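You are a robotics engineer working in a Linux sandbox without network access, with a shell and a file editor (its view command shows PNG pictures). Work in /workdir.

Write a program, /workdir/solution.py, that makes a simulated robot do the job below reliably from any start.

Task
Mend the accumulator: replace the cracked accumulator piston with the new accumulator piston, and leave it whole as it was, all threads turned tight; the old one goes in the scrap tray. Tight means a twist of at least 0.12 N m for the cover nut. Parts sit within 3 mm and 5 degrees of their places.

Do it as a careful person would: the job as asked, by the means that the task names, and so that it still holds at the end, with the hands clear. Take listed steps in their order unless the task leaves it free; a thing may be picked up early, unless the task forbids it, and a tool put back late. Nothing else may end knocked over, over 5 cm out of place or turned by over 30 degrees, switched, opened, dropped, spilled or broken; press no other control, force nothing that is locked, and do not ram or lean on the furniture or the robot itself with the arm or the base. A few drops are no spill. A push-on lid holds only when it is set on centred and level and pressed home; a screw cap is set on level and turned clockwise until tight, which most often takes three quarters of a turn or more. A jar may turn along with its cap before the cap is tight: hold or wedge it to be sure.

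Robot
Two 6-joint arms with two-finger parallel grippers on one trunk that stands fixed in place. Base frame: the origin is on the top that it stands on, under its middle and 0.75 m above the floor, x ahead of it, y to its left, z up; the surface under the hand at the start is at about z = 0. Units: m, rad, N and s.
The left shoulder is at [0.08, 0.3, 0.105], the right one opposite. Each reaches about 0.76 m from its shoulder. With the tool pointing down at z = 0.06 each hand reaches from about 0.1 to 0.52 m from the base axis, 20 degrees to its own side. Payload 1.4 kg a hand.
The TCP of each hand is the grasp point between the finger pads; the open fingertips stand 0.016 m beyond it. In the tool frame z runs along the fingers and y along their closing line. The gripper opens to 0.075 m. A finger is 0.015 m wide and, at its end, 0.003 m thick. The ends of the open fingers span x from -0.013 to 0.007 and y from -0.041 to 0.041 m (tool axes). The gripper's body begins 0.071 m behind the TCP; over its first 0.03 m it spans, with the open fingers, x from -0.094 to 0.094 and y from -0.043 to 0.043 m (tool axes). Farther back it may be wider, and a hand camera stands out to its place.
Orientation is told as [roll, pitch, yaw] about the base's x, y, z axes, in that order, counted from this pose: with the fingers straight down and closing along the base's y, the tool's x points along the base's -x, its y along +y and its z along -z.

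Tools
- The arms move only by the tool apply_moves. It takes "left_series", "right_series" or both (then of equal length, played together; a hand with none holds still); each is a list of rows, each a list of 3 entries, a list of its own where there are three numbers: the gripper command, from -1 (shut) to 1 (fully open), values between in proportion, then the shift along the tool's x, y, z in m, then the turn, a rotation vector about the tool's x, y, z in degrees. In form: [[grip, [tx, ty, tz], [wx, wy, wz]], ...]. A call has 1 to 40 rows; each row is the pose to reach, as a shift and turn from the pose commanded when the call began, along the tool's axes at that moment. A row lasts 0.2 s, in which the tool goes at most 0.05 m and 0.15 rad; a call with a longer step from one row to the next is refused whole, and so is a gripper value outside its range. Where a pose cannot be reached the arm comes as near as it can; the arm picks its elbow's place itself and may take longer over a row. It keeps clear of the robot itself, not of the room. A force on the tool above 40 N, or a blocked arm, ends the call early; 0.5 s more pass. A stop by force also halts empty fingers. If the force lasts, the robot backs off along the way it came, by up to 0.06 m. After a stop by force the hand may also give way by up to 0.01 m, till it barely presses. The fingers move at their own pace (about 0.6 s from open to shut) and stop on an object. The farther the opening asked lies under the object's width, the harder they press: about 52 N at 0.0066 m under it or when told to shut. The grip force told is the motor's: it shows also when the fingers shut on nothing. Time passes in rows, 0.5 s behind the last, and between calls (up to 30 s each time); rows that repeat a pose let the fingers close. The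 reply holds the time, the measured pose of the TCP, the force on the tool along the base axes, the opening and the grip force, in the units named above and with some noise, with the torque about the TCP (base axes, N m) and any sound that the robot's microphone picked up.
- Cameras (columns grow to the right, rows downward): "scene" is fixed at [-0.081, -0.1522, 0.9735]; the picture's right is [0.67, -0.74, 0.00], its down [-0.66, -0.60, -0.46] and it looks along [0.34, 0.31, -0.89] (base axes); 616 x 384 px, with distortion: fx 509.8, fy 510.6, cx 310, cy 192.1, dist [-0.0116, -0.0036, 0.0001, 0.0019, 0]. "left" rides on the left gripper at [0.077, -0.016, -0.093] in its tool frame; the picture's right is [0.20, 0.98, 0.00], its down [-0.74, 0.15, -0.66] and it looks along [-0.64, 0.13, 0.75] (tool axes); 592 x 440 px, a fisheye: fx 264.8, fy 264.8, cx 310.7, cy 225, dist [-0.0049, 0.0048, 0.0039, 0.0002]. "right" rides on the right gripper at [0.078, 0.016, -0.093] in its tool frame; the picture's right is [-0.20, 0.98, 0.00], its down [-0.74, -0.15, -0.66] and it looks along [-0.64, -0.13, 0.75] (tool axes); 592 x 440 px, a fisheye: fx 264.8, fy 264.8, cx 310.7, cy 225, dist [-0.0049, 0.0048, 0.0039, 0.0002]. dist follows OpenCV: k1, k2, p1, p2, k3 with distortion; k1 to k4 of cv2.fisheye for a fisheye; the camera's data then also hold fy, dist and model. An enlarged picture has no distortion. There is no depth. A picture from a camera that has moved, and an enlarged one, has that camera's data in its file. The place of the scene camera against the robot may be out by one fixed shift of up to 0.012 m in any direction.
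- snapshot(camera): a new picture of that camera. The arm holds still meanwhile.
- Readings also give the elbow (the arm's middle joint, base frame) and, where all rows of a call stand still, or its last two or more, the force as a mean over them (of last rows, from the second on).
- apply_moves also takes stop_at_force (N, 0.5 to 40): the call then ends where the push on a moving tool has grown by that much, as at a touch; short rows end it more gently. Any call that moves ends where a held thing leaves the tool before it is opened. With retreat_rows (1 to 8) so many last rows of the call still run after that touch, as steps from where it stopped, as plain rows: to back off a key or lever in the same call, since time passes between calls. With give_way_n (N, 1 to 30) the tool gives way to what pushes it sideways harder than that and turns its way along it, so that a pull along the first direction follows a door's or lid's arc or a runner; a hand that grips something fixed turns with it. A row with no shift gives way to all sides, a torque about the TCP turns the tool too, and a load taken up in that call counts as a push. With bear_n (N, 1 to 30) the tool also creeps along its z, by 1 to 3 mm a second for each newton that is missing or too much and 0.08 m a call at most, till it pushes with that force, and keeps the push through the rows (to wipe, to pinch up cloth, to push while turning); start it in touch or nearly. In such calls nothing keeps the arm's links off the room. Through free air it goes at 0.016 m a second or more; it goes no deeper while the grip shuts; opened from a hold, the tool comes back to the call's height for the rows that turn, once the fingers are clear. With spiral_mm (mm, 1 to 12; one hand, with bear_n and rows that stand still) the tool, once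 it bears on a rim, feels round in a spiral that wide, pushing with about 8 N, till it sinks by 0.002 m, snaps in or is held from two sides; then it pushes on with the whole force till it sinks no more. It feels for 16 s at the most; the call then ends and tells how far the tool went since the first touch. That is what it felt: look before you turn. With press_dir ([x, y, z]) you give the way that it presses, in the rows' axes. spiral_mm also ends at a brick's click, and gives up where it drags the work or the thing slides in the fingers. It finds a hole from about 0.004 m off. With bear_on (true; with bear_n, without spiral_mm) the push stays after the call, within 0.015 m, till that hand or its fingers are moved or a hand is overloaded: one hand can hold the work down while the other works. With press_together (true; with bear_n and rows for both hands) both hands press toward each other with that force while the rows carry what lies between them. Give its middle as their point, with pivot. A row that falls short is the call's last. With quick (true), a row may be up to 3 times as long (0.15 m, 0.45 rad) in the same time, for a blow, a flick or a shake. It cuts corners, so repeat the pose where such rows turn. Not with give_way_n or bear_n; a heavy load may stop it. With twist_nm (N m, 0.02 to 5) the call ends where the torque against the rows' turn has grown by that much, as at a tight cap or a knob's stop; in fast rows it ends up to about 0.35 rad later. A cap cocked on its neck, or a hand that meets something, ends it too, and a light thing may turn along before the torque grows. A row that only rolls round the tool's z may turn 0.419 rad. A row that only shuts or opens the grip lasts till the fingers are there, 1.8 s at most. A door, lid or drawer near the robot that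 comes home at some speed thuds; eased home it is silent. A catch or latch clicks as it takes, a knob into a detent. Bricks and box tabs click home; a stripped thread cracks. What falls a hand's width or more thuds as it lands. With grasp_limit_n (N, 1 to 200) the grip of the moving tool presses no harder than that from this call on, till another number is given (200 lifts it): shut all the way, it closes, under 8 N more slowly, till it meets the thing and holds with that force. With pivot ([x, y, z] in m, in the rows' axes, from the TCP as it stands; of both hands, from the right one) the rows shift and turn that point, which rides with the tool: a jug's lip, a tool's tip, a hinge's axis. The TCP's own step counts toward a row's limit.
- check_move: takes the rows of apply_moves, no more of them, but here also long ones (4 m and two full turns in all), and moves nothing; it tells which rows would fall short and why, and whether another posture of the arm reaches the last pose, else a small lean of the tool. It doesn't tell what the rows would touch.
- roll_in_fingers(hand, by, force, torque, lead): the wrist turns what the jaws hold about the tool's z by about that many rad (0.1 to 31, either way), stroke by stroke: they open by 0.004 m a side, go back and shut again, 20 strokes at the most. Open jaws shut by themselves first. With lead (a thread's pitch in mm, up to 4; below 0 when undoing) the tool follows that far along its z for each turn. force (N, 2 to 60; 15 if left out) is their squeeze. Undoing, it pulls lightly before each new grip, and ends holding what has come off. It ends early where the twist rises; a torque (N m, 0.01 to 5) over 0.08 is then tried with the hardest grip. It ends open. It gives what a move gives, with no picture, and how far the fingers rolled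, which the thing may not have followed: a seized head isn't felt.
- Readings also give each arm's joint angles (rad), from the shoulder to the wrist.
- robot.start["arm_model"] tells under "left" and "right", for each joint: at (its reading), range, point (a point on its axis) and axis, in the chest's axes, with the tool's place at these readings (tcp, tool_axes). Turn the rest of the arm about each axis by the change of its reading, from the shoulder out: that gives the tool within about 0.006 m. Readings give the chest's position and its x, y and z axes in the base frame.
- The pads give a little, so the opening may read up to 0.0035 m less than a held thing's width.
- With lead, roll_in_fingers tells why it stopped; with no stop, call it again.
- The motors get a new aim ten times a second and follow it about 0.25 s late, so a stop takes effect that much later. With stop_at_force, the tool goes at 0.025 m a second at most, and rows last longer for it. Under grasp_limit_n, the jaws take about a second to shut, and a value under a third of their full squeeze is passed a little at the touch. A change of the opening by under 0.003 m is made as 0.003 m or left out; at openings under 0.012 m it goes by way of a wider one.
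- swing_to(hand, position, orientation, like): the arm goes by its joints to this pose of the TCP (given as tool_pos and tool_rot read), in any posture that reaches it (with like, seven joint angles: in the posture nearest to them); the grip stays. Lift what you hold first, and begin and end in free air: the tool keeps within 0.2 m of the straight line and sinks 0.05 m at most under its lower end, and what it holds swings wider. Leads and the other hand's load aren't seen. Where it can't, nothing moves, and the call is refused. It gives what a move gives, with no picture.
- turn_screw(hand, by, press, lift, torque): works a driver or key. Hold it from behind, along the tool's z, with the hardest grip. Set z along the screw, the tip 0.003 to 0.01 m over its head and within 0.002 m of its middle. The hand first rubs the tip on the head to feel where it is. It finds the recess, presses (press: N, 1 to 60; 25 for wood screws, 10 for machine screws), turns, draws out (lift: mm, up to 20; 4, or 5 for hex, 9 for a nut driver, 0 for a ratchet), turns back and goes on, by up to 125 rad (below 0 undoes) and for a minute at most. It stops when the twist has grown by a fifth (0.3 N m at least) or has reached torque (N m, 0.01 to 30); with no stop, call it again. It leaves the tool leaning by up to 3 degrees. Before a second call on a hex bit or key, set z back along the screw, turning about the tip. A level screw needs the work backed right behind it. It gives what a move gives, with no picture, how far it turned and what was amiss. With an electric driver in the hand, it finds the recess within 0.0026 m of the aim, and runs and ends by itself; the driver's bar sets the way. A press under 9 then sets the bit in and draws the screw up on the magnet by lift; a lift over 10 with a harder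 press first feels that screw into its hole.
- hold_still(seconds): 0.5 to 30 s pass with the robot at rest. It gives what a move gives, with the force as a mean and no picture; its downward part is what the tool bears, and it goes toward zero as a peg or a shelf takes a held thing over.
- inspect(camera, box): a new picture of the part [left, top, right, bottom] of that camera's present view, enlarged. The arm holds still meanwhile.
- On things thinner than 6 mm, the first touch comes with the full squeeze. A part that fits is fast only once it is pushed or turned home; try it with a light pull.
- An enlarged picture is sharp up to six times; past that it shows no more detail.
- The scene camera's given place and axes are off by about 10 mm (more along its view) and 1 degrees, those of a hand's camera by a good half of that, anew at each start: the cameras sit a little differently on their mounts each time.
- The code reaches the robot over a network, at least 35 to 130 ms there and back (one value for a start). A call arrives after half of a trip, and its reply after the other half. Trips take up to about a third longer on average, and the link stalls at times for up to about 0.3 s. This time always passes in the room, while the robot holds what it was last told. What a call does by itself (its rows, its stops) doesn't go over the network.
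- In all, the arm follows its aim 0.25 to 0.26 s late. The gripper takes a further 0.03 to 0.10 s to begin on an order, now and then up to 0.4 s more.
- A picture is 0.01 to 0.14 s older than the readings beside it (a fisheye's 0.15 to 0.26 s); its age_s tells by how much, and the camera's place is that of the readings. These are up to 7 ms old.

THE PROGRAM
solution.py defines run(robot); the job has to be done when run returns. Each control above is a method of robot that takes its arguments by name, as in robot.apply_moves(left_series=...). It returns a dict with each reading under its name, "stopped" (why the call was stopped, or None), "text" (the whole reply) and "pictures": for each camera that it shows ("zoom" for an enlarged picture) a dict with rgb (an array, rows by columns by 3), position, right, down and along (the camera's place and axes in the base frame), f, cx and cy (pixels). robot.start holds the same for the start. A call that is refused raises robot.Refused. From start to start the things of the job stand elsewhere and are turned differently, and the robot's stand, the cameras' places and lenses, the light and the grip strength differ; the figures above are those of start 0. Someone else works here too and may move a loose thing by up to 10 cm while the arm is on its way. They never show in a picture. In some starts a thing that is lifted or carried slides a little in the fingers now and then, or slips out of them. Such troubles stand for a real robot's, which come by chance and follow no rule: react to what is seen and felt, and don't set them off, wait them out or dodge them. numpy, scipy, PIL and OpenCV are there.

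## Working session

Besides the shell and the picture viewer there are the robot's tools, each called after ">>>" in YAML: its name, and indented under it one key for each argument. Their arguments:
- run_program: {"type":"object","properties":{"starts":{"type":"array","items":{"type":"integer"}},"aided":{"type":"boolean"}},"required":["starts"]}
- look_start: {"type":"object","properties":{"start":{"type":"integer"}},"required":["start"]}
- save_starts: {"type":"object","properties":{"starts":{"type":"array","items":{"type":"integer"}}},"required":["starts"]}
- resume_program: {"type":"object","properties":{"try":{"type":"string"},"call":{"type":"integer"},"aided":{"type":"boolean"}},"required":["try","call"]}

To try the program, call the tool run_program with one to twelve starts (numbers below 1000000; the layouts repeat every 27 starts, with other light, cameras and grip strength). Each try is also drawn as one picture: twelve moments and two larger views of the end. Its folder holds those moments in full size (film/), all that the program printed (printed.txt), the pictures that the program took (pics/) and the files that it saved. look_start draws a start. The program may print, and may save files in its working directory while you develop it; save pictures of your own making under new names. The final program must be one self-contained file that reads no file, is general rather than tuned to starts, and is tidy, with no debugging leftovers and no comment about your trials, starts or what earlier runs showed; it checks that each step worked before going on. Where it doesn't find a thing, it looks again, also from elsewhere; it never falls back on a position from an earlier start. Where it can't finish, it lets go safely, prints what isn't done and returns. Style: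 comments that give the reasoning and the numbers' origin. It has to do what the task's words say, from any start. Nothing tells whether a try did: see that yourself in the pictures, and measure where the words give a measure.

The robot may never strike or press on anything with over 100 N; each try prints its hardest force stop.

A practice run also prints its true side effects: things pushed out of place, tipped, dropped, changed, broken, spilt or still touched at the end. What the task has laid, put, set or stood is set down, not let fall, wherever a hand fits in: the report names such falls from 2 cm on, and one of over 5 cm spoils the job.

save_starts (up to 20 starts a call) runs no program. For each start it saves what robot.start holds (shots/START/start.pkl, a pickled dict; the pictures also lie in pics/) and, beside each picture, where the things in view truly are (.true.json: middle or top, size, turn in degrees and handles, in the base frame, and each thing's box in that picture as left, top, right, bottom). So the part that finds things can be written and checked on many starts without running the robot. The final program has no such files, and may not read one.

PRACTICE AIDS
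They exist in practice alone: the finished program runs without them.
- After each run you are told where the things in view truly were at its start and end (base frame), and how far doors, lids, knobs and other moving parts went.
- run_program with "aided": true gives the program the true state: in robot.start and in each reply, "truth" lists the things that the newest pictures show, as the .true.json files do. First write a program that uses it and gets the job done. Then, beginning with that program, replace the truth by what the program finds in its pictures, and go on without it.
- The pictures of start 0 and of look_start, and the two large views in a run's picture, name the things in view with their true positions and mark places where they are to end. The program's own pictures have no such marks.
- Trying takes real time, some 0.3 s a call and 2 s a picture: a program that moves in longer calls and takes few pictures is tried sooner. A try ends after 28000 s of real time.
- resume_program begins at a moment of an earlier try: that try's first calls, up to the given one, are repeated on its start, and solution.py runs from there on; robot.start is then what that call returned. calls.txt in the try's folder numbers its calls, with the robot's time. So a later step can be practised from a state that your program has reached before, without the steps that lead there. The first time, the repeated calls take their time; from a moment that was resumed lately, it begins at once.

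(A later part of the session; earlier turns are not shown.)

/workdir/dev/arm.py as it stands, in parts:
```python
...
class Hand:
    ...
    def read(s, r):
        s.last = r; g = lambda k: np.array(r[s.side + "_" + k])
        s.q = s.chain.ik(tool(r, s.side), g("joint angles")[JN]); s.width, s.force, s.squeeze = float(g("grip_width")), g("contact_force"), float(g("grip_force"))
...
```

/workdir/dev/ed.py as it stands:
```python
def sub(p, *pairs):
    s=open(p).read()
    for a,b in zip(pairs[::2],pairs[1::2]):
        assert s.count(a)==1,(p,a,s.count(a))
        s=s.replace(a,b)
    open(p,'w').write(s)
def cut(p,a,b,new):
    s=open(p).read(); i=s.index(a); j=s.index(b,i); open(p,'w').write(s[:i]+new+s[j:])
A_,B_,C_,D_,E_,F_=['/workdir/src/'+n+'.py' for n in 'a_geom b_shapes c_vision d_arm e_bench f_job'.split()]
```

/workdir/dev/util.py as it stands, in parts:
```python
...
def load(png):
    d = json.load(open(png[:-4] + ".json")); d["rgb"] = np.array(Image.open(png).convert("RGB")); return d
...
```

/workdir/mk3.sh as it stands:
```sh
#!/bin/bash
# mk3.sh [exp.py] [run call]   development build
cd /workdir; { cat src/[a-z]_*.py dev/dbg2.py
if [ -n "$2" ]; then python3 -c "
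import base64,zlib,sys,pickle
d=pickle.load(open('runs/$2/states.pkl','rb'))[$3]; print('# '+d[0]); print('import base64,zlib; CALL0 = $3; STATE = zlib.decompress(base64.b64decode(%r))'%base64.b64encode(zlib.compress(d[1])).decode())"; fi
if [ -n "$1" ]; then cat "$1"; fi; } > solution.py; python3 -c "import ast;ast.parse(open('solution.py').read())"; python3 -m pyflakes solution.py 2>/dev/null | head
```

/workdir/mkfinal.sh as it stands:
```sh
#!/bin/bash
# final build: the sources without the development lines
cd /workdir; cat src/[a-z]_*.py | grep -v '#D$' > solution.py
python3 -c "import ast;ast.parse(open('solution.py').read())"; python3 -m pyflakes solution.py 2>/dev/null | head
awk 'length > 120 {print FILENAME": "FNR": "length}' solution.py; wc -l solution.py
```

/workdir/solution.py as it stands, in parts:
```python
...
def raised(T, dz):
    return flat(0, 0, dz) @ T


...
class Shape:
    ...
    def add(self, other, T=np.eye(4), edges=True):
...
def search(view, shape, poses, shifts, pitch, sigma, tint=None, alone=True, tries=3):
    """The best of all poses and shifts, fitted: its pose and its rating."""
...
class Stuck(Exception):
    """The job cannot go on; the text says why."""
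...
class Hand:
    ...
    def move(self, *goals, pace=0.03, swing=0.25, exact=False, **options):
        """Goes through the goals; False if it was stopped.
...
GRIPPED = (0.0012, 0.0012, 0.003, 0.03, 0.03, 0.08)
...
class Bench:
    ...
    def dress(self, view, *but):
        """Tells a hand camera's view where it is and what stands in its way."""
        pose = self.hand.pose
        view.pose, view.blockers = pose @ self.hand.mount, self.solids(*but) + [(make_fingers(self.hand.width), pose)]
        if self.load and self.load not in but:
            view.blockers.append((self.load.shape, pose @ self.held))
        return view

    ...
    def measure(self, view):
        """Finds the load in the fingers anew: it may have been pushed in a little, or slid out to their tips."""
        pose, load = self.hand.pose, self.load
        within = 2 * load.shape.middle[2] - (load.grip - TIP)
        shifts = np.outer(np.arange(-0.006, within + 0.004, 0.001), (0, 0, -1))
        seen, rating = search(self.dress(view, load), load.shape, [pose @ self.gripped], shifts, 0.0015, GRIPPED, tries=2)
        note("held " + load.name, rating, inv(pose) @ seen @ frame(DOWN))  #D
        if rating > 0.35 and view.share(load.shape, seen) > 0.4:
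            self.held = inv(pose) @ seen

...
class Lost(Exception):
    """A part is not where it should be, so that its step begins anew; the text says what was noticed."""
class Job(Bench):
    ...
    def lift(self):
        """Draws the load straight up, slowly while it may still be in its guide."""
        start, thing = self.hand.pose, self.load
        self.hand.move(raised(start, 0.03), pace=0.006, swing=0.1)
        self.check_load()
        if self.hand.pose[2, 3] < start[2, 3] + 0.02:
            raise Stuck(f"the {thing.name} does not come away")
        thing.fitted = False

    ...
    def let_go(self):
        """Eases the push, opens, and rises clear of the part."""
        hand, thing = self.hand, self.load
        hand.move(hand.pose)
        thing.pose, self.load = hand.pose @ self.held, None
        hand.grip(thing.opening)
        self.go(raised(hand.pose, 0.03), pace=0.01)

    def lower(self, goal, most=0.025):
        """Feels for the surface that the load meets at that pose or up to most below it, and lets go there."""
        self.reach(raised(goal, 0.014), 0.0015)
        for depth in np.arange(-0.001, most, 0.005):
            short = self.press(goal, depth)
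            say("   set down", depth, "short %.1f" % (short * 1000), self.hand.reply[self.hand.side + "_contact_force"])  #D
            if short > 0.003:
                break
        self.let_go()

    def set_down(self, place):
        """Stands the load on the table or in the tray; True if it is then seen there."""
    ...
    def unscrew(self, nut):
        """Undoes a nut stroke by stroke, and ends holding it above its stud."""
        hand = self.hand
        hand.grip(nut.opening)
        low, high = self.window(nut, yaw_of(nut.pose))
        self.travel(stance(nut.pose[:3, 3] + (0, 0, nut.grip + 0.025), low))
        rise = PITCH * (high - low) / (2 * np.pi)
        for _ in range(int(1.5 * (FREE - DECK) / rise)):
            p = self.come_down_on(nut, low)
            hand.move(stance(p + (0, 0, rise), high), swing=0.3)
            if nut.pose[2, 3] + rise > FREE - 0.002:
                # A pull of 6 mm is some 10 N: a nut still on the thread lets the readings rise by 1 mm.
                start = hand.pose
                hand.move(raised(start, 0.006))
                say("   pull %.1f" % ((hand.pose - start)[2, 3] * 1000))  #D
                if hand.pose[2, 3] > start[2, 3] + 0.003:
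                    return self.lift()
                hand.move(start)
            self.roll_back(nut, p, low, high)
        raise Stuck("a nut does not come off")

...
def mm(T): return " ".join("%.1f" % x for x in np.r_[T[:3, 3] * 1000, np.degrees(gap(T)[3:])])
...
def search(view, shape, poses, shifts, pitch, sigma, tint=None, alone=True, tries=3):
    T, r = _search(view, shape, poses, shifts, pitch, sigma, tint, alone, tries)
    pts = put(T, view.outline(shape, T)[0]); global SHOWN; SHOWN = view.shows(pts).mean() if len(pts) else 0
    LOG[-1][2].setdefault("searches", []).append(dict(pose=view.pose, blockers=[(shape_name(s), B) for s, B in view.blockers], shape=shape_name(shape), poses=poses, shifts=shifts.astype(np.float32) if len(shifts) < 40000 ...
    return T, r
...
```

```bash
cd /workdir && cat > dev/audit.py <<'EOF'
import sys,re,pickle,glob,numpy as np
for run in sys.argv[1:]:
    L=[l.split() for l in open(run+'/trace.txt')]
    def rs(l,k): a,b=l[k].split('/'); return float(a),float(b)
    sights=[rs(l,2) for l in L if l[1]=='sight']; sm=[0.25+(r-0.25)/max(s,0.35) for r,s in sights]
    seats=[(l[2]+l[3][:3], [x for x in l if '/' in x][0]) for l in L if l[1]=='seat']; sr=sorted((float(r.split('/')[0]),n) for n,r in seats)
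    spots=sorted((float([x for x in l if '/' in x][0].split('/')[0]), l[2]+l[3][:3], l[0]) for l in L if l[1]=='spot' and l[[k for k,x in enumerate(l) if '/' in x][0]-1] in('15','5'))
    ent=[float(l[3]) for l in L if l[1]=='entered']; above=[float(l[4]) for l in L if l[1]=='above']
    lee=min(float(l[5]) for l in L if l[1]=='leeway'); marg=min(float(l[3]) for l in L if l[1]=='place')
    tw=[l[2] for k,l in enumerate(L) if l[1]=='twist' and L[k+1][1]!='twist']
    pulls=[float(l[2]) for l in L if l[1]=='pull']
    odd=[' '.join(l[:7]) for l in L if l[1]=='!!' and 'torque' not in l]
    log=pickle.load(open(run+'/log.pkl','rb')); F=max((np.linalg.norm(r[s+'_contact_force']),k) for k,(n,kw,r) in enumerate(log) for s in('left','right') if s+'_contact_force' in r)
    wide=sum(1 for l in L if l[1]=='spot' and '120' in l[2:6])
    print(run[5:],'sight min %.2f n<.55 %d'%(min(sm),sum(x<0.55 for x in sm)),'seat',sr[:2],'spot',spots[:2],'wide',wide)
    print('    entered',ent,'above %.1f..%.1f'%(min(above),max(above)),'leeway %.0f margin %.0f'%(lee,marg*1000),'twist',tw,'pull no<=%.1f yes>=%.1f'%(max([p for p in pulls if p<=3]+[0]),min(p for p in pulls if p>3)),'F %.0f@%d'%F,odd, [' '.join(l[2:4]) for l in L if l[1]=='==' and l[2] in('lost','relay')])
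EOF
python3 dev/audit.py runs/037_* runs/044_*
```

```text
037_start32 sight min 0.64 n<.55 0 seat [(0.6, 'spring0.6'), (0.62, 'covernut')] spot [(0.79, 'cover15', '625'), (0.79, 'cover5', '752')] wide 0
    entered [5.3, 5.2, 4.4, 5.3, 3.5, 2.1, 5.3] above -2.8..-0.0 leeway 24 margin 11 twist ['0.34', '0.4', '0.35'] pull no<=0.7 yes>=5.3 F 14@569 [] []
037_start35 sight min 0.67 n<.55 0 seat [(0.64, 'covernut'), (0.64, 'covernut')] spot [(0.7, 'cover5', '539'), (0.77, 'cover15', '423')] wide 0
    entered [4.3, 5.3, 5.7, 4.0, 5.0, 1.0, 0.7, 4.7] above -3.4..1.6 leeway 10 margin 17 twist ['0.36', '0.34', '0.38'] pull no<=0.7 yes>=5.4 F 12@139 [] []
037_start37 sight min 0.65 n<.55 0 seat [(0.58, 'covernut'), (0.63, 'covernut')] spot [(0.72, 'cover5', '597'), (0.74, 'scraptra', '513')] wide 0
    entered [6.6, 4.6, 2.6, 0.9, 5.0, 4.8, 5.2] above -1.9..0.1 leeway 88 margin 34 twist ['0.44', '0.37', '0.36'] pull no<=0.6 yes>=3.4 F 15@304 ['141 !! stopped in row 3 (right'] []
037_start38 sight min 0.65 n<.55 0 seat [(0.56, 'covernut'), (0.59, 'spring0.5')] spot [(0.0, 'covernut', '694'), (0.73, 'cover5', '543')] wide 1
    entered [3.7, 5.4, 5.5, 5.4, 4.2, 4.9] above -1.9..1.6 leeway 19 margin 33 twist ['0.41', '0.39', '0.36'] pull no<=0.5 yes>=6.9 F 12@250 [] []
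037_start39 sight min 0.67 n<.55 0 seat [(0.63, 'spring0.6'), (0.67, 'spring0.6')] spot [(0.81, 'cover5', '575'), (0.85, 'cover15', '438')] wide 0
    entered [3.5, 6.3, 4.7, 5.7, 0.0, 1.7, 5.3, 6.4] above -2.1..0.9 leeway 76 margin 34 twist ['0.37', '0.38', '0.33'] pull no<=2.3 yes>=3.3 F 13@512 ['673 !! left hand out of reach,'] []
037_start63 sight min 0.60 n<.55 0 seat [(0.59, 'covernut'), (0.61, 'covernut')] spot [(0.74, 'cover5', '556'), (0.77, 'cover15', '427')] wide 0
    entered [5.8, 5.2, 5.3, 0.6, 4.0, 5.2, 5.5] above -1.5..0.0 leeway 88 margin 35 twist ['0.35', '0.46', '0.34'] pull no<=0.7 yes>=5.7 F 13@484 [] []
044_start27 sight min 0.64 n<.55 0 seat [(0.59, 'covernut'), (0.63, 'covernut')] spot [(0.77, 'cover5', '536'), (0.78, 'cover15', '420')] wide 0
    entered [4.6, 3.2, 5.4, 4.9, 4.3, 6.2] above -2.7..0.5 leeway 39 margin 26 twist ['0.37', '0.44', '0.36'] pull no<=0.6 yes>=7.0 F 12@261 [] []
044_start28 sight min 0.62 n<.55 0 seat [(0.59, 'covernut'), (0.59, 'covernut')] spot [(0.79, 'cover5', '564'), (0.82, 'cover15', '432')] wide 0
    entered [4.0, 4.4, 6.2, 2.1, 0.6, 4.4, 0.6, 5.7, 2.0, 5.6] above -1.8..1.2 leeway 52 margin 34 twist ['0.33', '0.38', '0.33'] pull no<=0.4 yes>=6.9 F 13@253 [] []
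044_start29 sight min 0.63 n<.55 0 seat [(0.59, 'covernut'), (0.61, 'covernut')] spot [(0.0, 'covernut', '770'), (0.75, 'scraptra', '512')] wide 1
    entered [4.4, 5.5, 6.1, 2.6, 5.0, 1.1, 0.5, 4.0] above -2.7..0.2 leeway 70 margin 33 twist ['0.4', '0.37', '0.34'] pull no<=0.4 yes>=3.6 F 13@392 [] []
044_start30 sight min 0.59 n<.55 0 seat [(0.59, 'covernut'), (0.6, 'covernut')] spot [(0.76, 'cover5', '580'), (0.77, 'cover15', '445')] wide 0
    entered [4.7, 5.4, 5.5, 3.5, 4.1, 5.8, 5.9] above -2.2..4.9 leeway 48 margin 33 twist ['0.43', '0.4', '0.33'] pull no<=0.5 yes>=4.4 F 11@497 [] []
044_start43 sight min 0.59 n<.55 0 seat [(0.57, 'covernut'), (0.58, 'covernut')] spot [(0.81, 'cover15', '432'), (0.81, 'cover15', '557')] wide 1
    entered [5.3, 4.5, 4.8, 5.3, 6.1, 2.9] above -2.8..0.7 leeway 50 margin 30 twist ['0.38', '0.34', '0.42'] pull no<=0.6 yes>=7.8 F 13@373 [] []
044_start44 sight min 0.59 n<.55 0 seat [(0.54, 'spring0.5'), (0.57, 'covernut')] spot [(0.73, 'newpis', '502'), (0.78, 'cover5', '566')] wide 0
    entered [6.8, 6.6, 5.9, 1.8, 5.7, 6.0, 1.7, 1.1, 4.8] above -2.5..0.1 leeway 87 margin 28 twist ['0.36', '0.37', '0.33'] pull no<=0.7 yes>=3.8 F 12@144 [] []
044_start47 sight min 0.61 n<.55 0 seat [(0.62, 'covernut'), (0.64, 'covernut')] spot [(0.78, 'cover5', '529'), (0.8, 'cover15', '417')] wide 0
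    entered [5.7, 5.4, 5.3, 1.2, 4.9, 4.8, 1.0, 5.8] above -3.7..-0.0 leeway 68 margin 36 twist ['0.34', '0.35', '0.36'] pull no<=0.6 yes>=7.3 F 12@250 [] []
044_start48 sight min 0.57 n<.55 0 seat [(0.51, 'covernut'), (0.52, 'covernut')] spot [(0.01, 'newpis', '486'), (0.69, 'cover5', '554')] wide 1
    entered [7.3, 4.5, 6.5, 5.2, 4.5, 1.4, 5.8] above -2.0..1.1 leeway 83 margin 34 twist ['0.35', '0.41', '0.4'] pull no<=0.6 yes>=3.8 F 12@473 [] []
044_start50 sight min 0.63 n<.55 0 seat [(0.64, 'covernut'), (0.66, 'covernut')] spot [(0.7, 'cover5', '547'), (0.76, 'cover15', '420')] wide 0
    entered [5.2, 6.2, 6.3, 6.3, 4.8, 0.6, 5.0] above -3.1..1.8 leeway 46 margin 35 twist ['0.38', '0.37', '0.42'] pull no<=0.7 yes>=3.8 F 12@242 [] []
044_start51 sight min 0.63 n<.55 0 seat [(0.62, 'covernut'), (0.62, 'covernut')] spot [(0.0, 'covernut', '607'), (0.75, 'cover5', '582')] wide 3
    entered [5.4, 4.0, 4.2, 4.5, 5.3, -0.8, 4.7, 1.5, 1.5, 4.4] above -2.1..4.1 leeway 47 margin 29 twist ['0.41', '0.35', '0.41'] pull no<=0.6 yes>=3.8 F 12@143 [] []
044_start53 sight min 0.62 n<.55 0 seat [(0.56, 'covernut'), (0.59, 'covernut')] spot [(0.03, 'newpis', '490'), (0.75, 'cover5', '557')] wide 1
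    entered [5.1, 4.3, 5.2, 3.4, 5.1, 5.8] above -1.2..0.2 leeway 41 margin 35 twist ['0.35', '0.36', '0.4'] pull no<=0.6 yes>=4.7 F 13@478 [] []
044_start73 sight min 0.65 n<.55 0 seat [(0.54, 'covernut'), (0.64, 'covernut')] spot [(0.0, 'spring15', '566'), (0.72, 'cover5', '602')] wide 1
    entered [6.2, 5.6, 5.3, 5.9, 4.9, 5.0] above -1.0..1.8 leeway 33 margin 22 twist ['0.36', '0.38', '0.4'] pull no<=0.8 yes>=5.2 F 13@324 ['431 !! right hand out of reach,'] []
```

```bash
cd /workdir && for r in runs/037_* runs/044_*; do echo -n "${r:5}: "; grep -E ' pull ' $r/trace.txt | awk '{printf "%s ", $3}'; echo; done; grep -B7 -A7 'out of reach' runs/044_start73/trace.txt | cut -c1-200;  grep -B9 -A7 'out of reach' runs/037_start39/trace.txt | cut -c1-200; grep -B4 -A8 'pull 2.3' runs/037_start39/trace.txt | cut -c1-120
```

```text
037_start32: 0.5 0.5 6.8 0.4 0.4 0.3 0.6 0.3 0.3 0.3 0.4 5.3 0.7 0.5 0.5 8.1 
037_start35: 0.7 0.4 0.4 5.4 0.5 0.4 0.4 8.6 0.3 0.3 0.3 5.5 
037_start37: 0.2 0.5 3.4 0.4 0.5 5.7 0.4 0.5 0.6 7.8 
037_start38: 0.4 0.5 6.9 0.5 0.3 0.5 9.0 0.5 0.3 7.8 
037_start39: 0.7 0.4 2.3 5.1 -0.0 0.1 0.3 7.0 0.6 0.1 0.1 3.3 
037_start63: 0.5 0.2 0.6 5.7 0.3 0.7 0.5 7.9 0.3 0.4 6.0 
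044_start27: 0.6 0.3 0.4 8.0 0.4 0.5 0.5 8.3 0.3 0.3 0.3 7.0 
044_start28: 0.3 0.3 0.3 6.9 0.3 0.3 0.3 0.3 7.6 0.4 0.2 7.7 
044_start29: 0.4 0.2 0.2 3.6 0.3 0.2 0.3 7.5 0.4 0.2 0.2 5.1 
044_start30: 0.4 0.5 0.5 4.4 0.5 0.2 0.2 7.4 0.2 0.3 5.7 
044_start43: 0.4 0.5 0.5 8.8 0.5 0.5 0.6 9.7 0.4 0.5 0.4 7.8 
044_start44: 0.7 0.5 0.4 3.8 0.4 0.5 0.4 9.5 0.4 0.3 8.8 
044_start47: 0.6 0.2 7.3 0.5 0.5 0.4 7.9 0.6 0.3 9.3 
044_start48: 0.3 0.4 0.2 3.8 0.1 0.3 0.6 7.9 0.5 3.8 
044_start50: 0.4 0.4 3.8 0.6 0.3 0.6 8.2 0.4 0.3 0.7 6.1 
044_start51: 0.4 0.1 0.3 4.1 -0.1 0.6 0.5 8.5 0.5 0.3 0.3 3.8 
044_start53: 0.1 0.0 0.3 6.6 0.4 0.6 0.4 7.4 0.4 4.7 
044_start73: 0.8 0.7 0.5 0.4 5.2 0.5 0.4 0.2 5.7 0.4 0.2 8.1 
420    pull 0.4
424          true cover nut [208, -66, 71] -83.0 0
424       sight 0.76/0.94 -0.0 0.1 0.0 -0.0 0.0 0.0
424       seat cover nut 0.77/1.00 0.0 -0.3 5.6 0.0 -0.0 4.8
425    down [ 0.8 -0.4 -0.6]
427    shut cover nut 0.0142 53.1
429    pull 0.2
431    !! right hand out of reach, approached as far as the arm can: row 1 (row 1: the arm can't take that pose from this posture; short by 0.0 m and 0.052 rad)
433       leeway 0.00/1.00 0.0 3.0 190.3 0.0 0.0 0.0
435          true cover nut [209, -66, 71] 97.0 0
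435       sight 0.77/0.94 -0.2 -0.2 -0.4 -0.1 -0.1 0.1
435       seat cover nut 0.72/1.00 -0.0 -0.1 6.9 0.0 0.0 4.8
436    down [0.4 0.7 0.6]
438    shut cover nut 0.0141 54.7
440    pull 8.1
661       sight 0.76/0.94 -0.1 0.5 0.5 0.0 0.0 -0.1
661       seat cover nut 0.69/1.00 0.4 0.0 4.7 0.0 0.1 -12.8
662    down [-0.4 -1.4 -0.1]
664    shut cover nut 0.0142 48.3
668          true cover nut [338, 30, 68] -104.0 0
668       sight 0.75/0.94 0.2 -0.3 -0.7 0.1 -0.0 0.0
668       seat cover nut 0.72/1.00 0.3 -0.2 4.6 0.1 0.1 -12.8
669    down [ 1.  -1.2  0.7]
671    shut cover nut 0.0142 52.2
673    !! left hand out of reach, approached as far as the arm can: row 1 (row 1: the arm can't take that pose from this posture; short by 0.0 m and 0.052 rad)
675       leeway 0.00/1.00 0.0 3.0 146.0 0.0 0.0 0.0
677          true cover nut [338, 30, 68] 76.0 0
677       sight 0.76/0.94 0.1 0.0 0.7 -0.1 -0.0 -0.0
677       seat cover nut 0.74/1.00 0.3 -0.2 3.8 0.1 0.1 -12.7
679    down [-1.2  1.  -1.5]
681    shut cover nut 0.0142 47.2
685          true cover nut [338, 30, 67] -104.0 0
151       sight 0.56/0.73 0.5 0.1 -0.3 -0.1 -0.1 0.0
151       seat cover nut 0.87/1.00 -0.1 -0.1 7.2 -0.0 0.0 -4.8
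153    down [ 1.1  1.6 -0.2]
155    shut cover nut 0.0142 49.2
157    pull 2.3
161          true cover nut [338, 30, 72] 85.0 0
161       sight 0.56/0.73 -0.6 -0.1 0.2 -0.0 0.1 -0.0
161       seat cover nut 0.85/1.00 -0.3 -0.0 7.2 -0.0 0.0 -5.2
162    down [-0.5  0.1 -1.2]
164    shut cover nut 0.0142 46.1
166    pull 5.1
167 == put cover nut t 373.3
168       leeway 0.00/1.00 0.0 3.0 137.0 0.0 0.0 0.0
```

```bash
cd /workdir && python3 - <<'EOF'
exec(open('/workdir/dev/ed.py').read())
sub(F_, '''                # A pull of 6 mm is some 10 N: a nut still on the thread lets the readings rise by 1 mm.
                start = hand.pose
                hand.move(raised(start, 0.006))
''','''                # A pull of 8 mm is some 15 N: a nut still on the thread lets the readings rise by 1 mm.
                start = hand.pose
                hand.move(raised(start, 0.008))
''','''            raise Stuck(f"the {thing.name} does not come away")
''','''            self.let_go()
            raise Lost("does not come away")
''')
sub(E_, '''        seen, rating = search(self.dress(view, load), load.shape, [pose @ self.gripped], shifts, 0.0015, GRIPPED, tries=2)
''','''        self.dress(view, load)
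        seen, rating = search(view, load.shape, [pose @ self.gripped], shifts, 0.0015, GRIPPED, tries=2)
''')
s=open(A_).read()
open(A_,'w').write('''"""Mends the accumulator: swaps its cracked piston for the new one, and closes it again.

The order is the leaflet's, first backward and then forward: nuts, cover, narrow spring, piston. The
wide spring under the piston stays where it is. Each part is stood on a free place of the bench.

The arms' readings are millimetres and degrees off, while the fits allow about 1 mm. So everything
is done by a hand's own camera, which matches outline models of the parts to the edges in its
pictures. Its place is measured against the fingers, and the hand's against the accumulator.
"""
'''+s)
EOF
./mkfinal.sh; python3 - <<'EOF'
import ast,re
src=open('/workdir/solution.py').read(); t=ast.parse(src)
names=set()
for n in ast.walk(t):
    if isinstance(n,(ast.FunctionDef,ast.ClassDef)): names.add(n.name)
    if isinstance(n,ast.Attribute) and isinstance(n.ctx,ast.Store): names.add(n.attr)
for n in t.body:
    if isinstance(n,ast.Assign):
        for x in ast.walk(n.targets[0]):
            if isinstance(x,ast.Name): names.add(x.id)
code=ast.unparse(t)
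for n in sorted(names):
    c=len(re.findall(r'\b'+n+r'\b',code))
    if c<=1: print('unused',n)
# unused args / locals
for f in ast.walk(t):
    if isinstance(f,ast.FunctionDef):
        loads={x.id for x in ast.walk(f) if isinstance(x,ast.Name) and isinstance(x.ctx,ast.Load)}
        for x in [a.arg for a in f.args.args]+[x.id for x in ast.walk(f) if isinstance(x,ast.Name) and isinstance(x.ctx,ast.Store)]:
            if x not in loads and x!='_' and x!='self': print(f.name,x)
EOF
./mk3.sh; rm -rf src_045; cp -r src src_045
```

```text
1720 solution.py
grey light
brass light
brown light
scarlet light
discover rating
scrap thing
```

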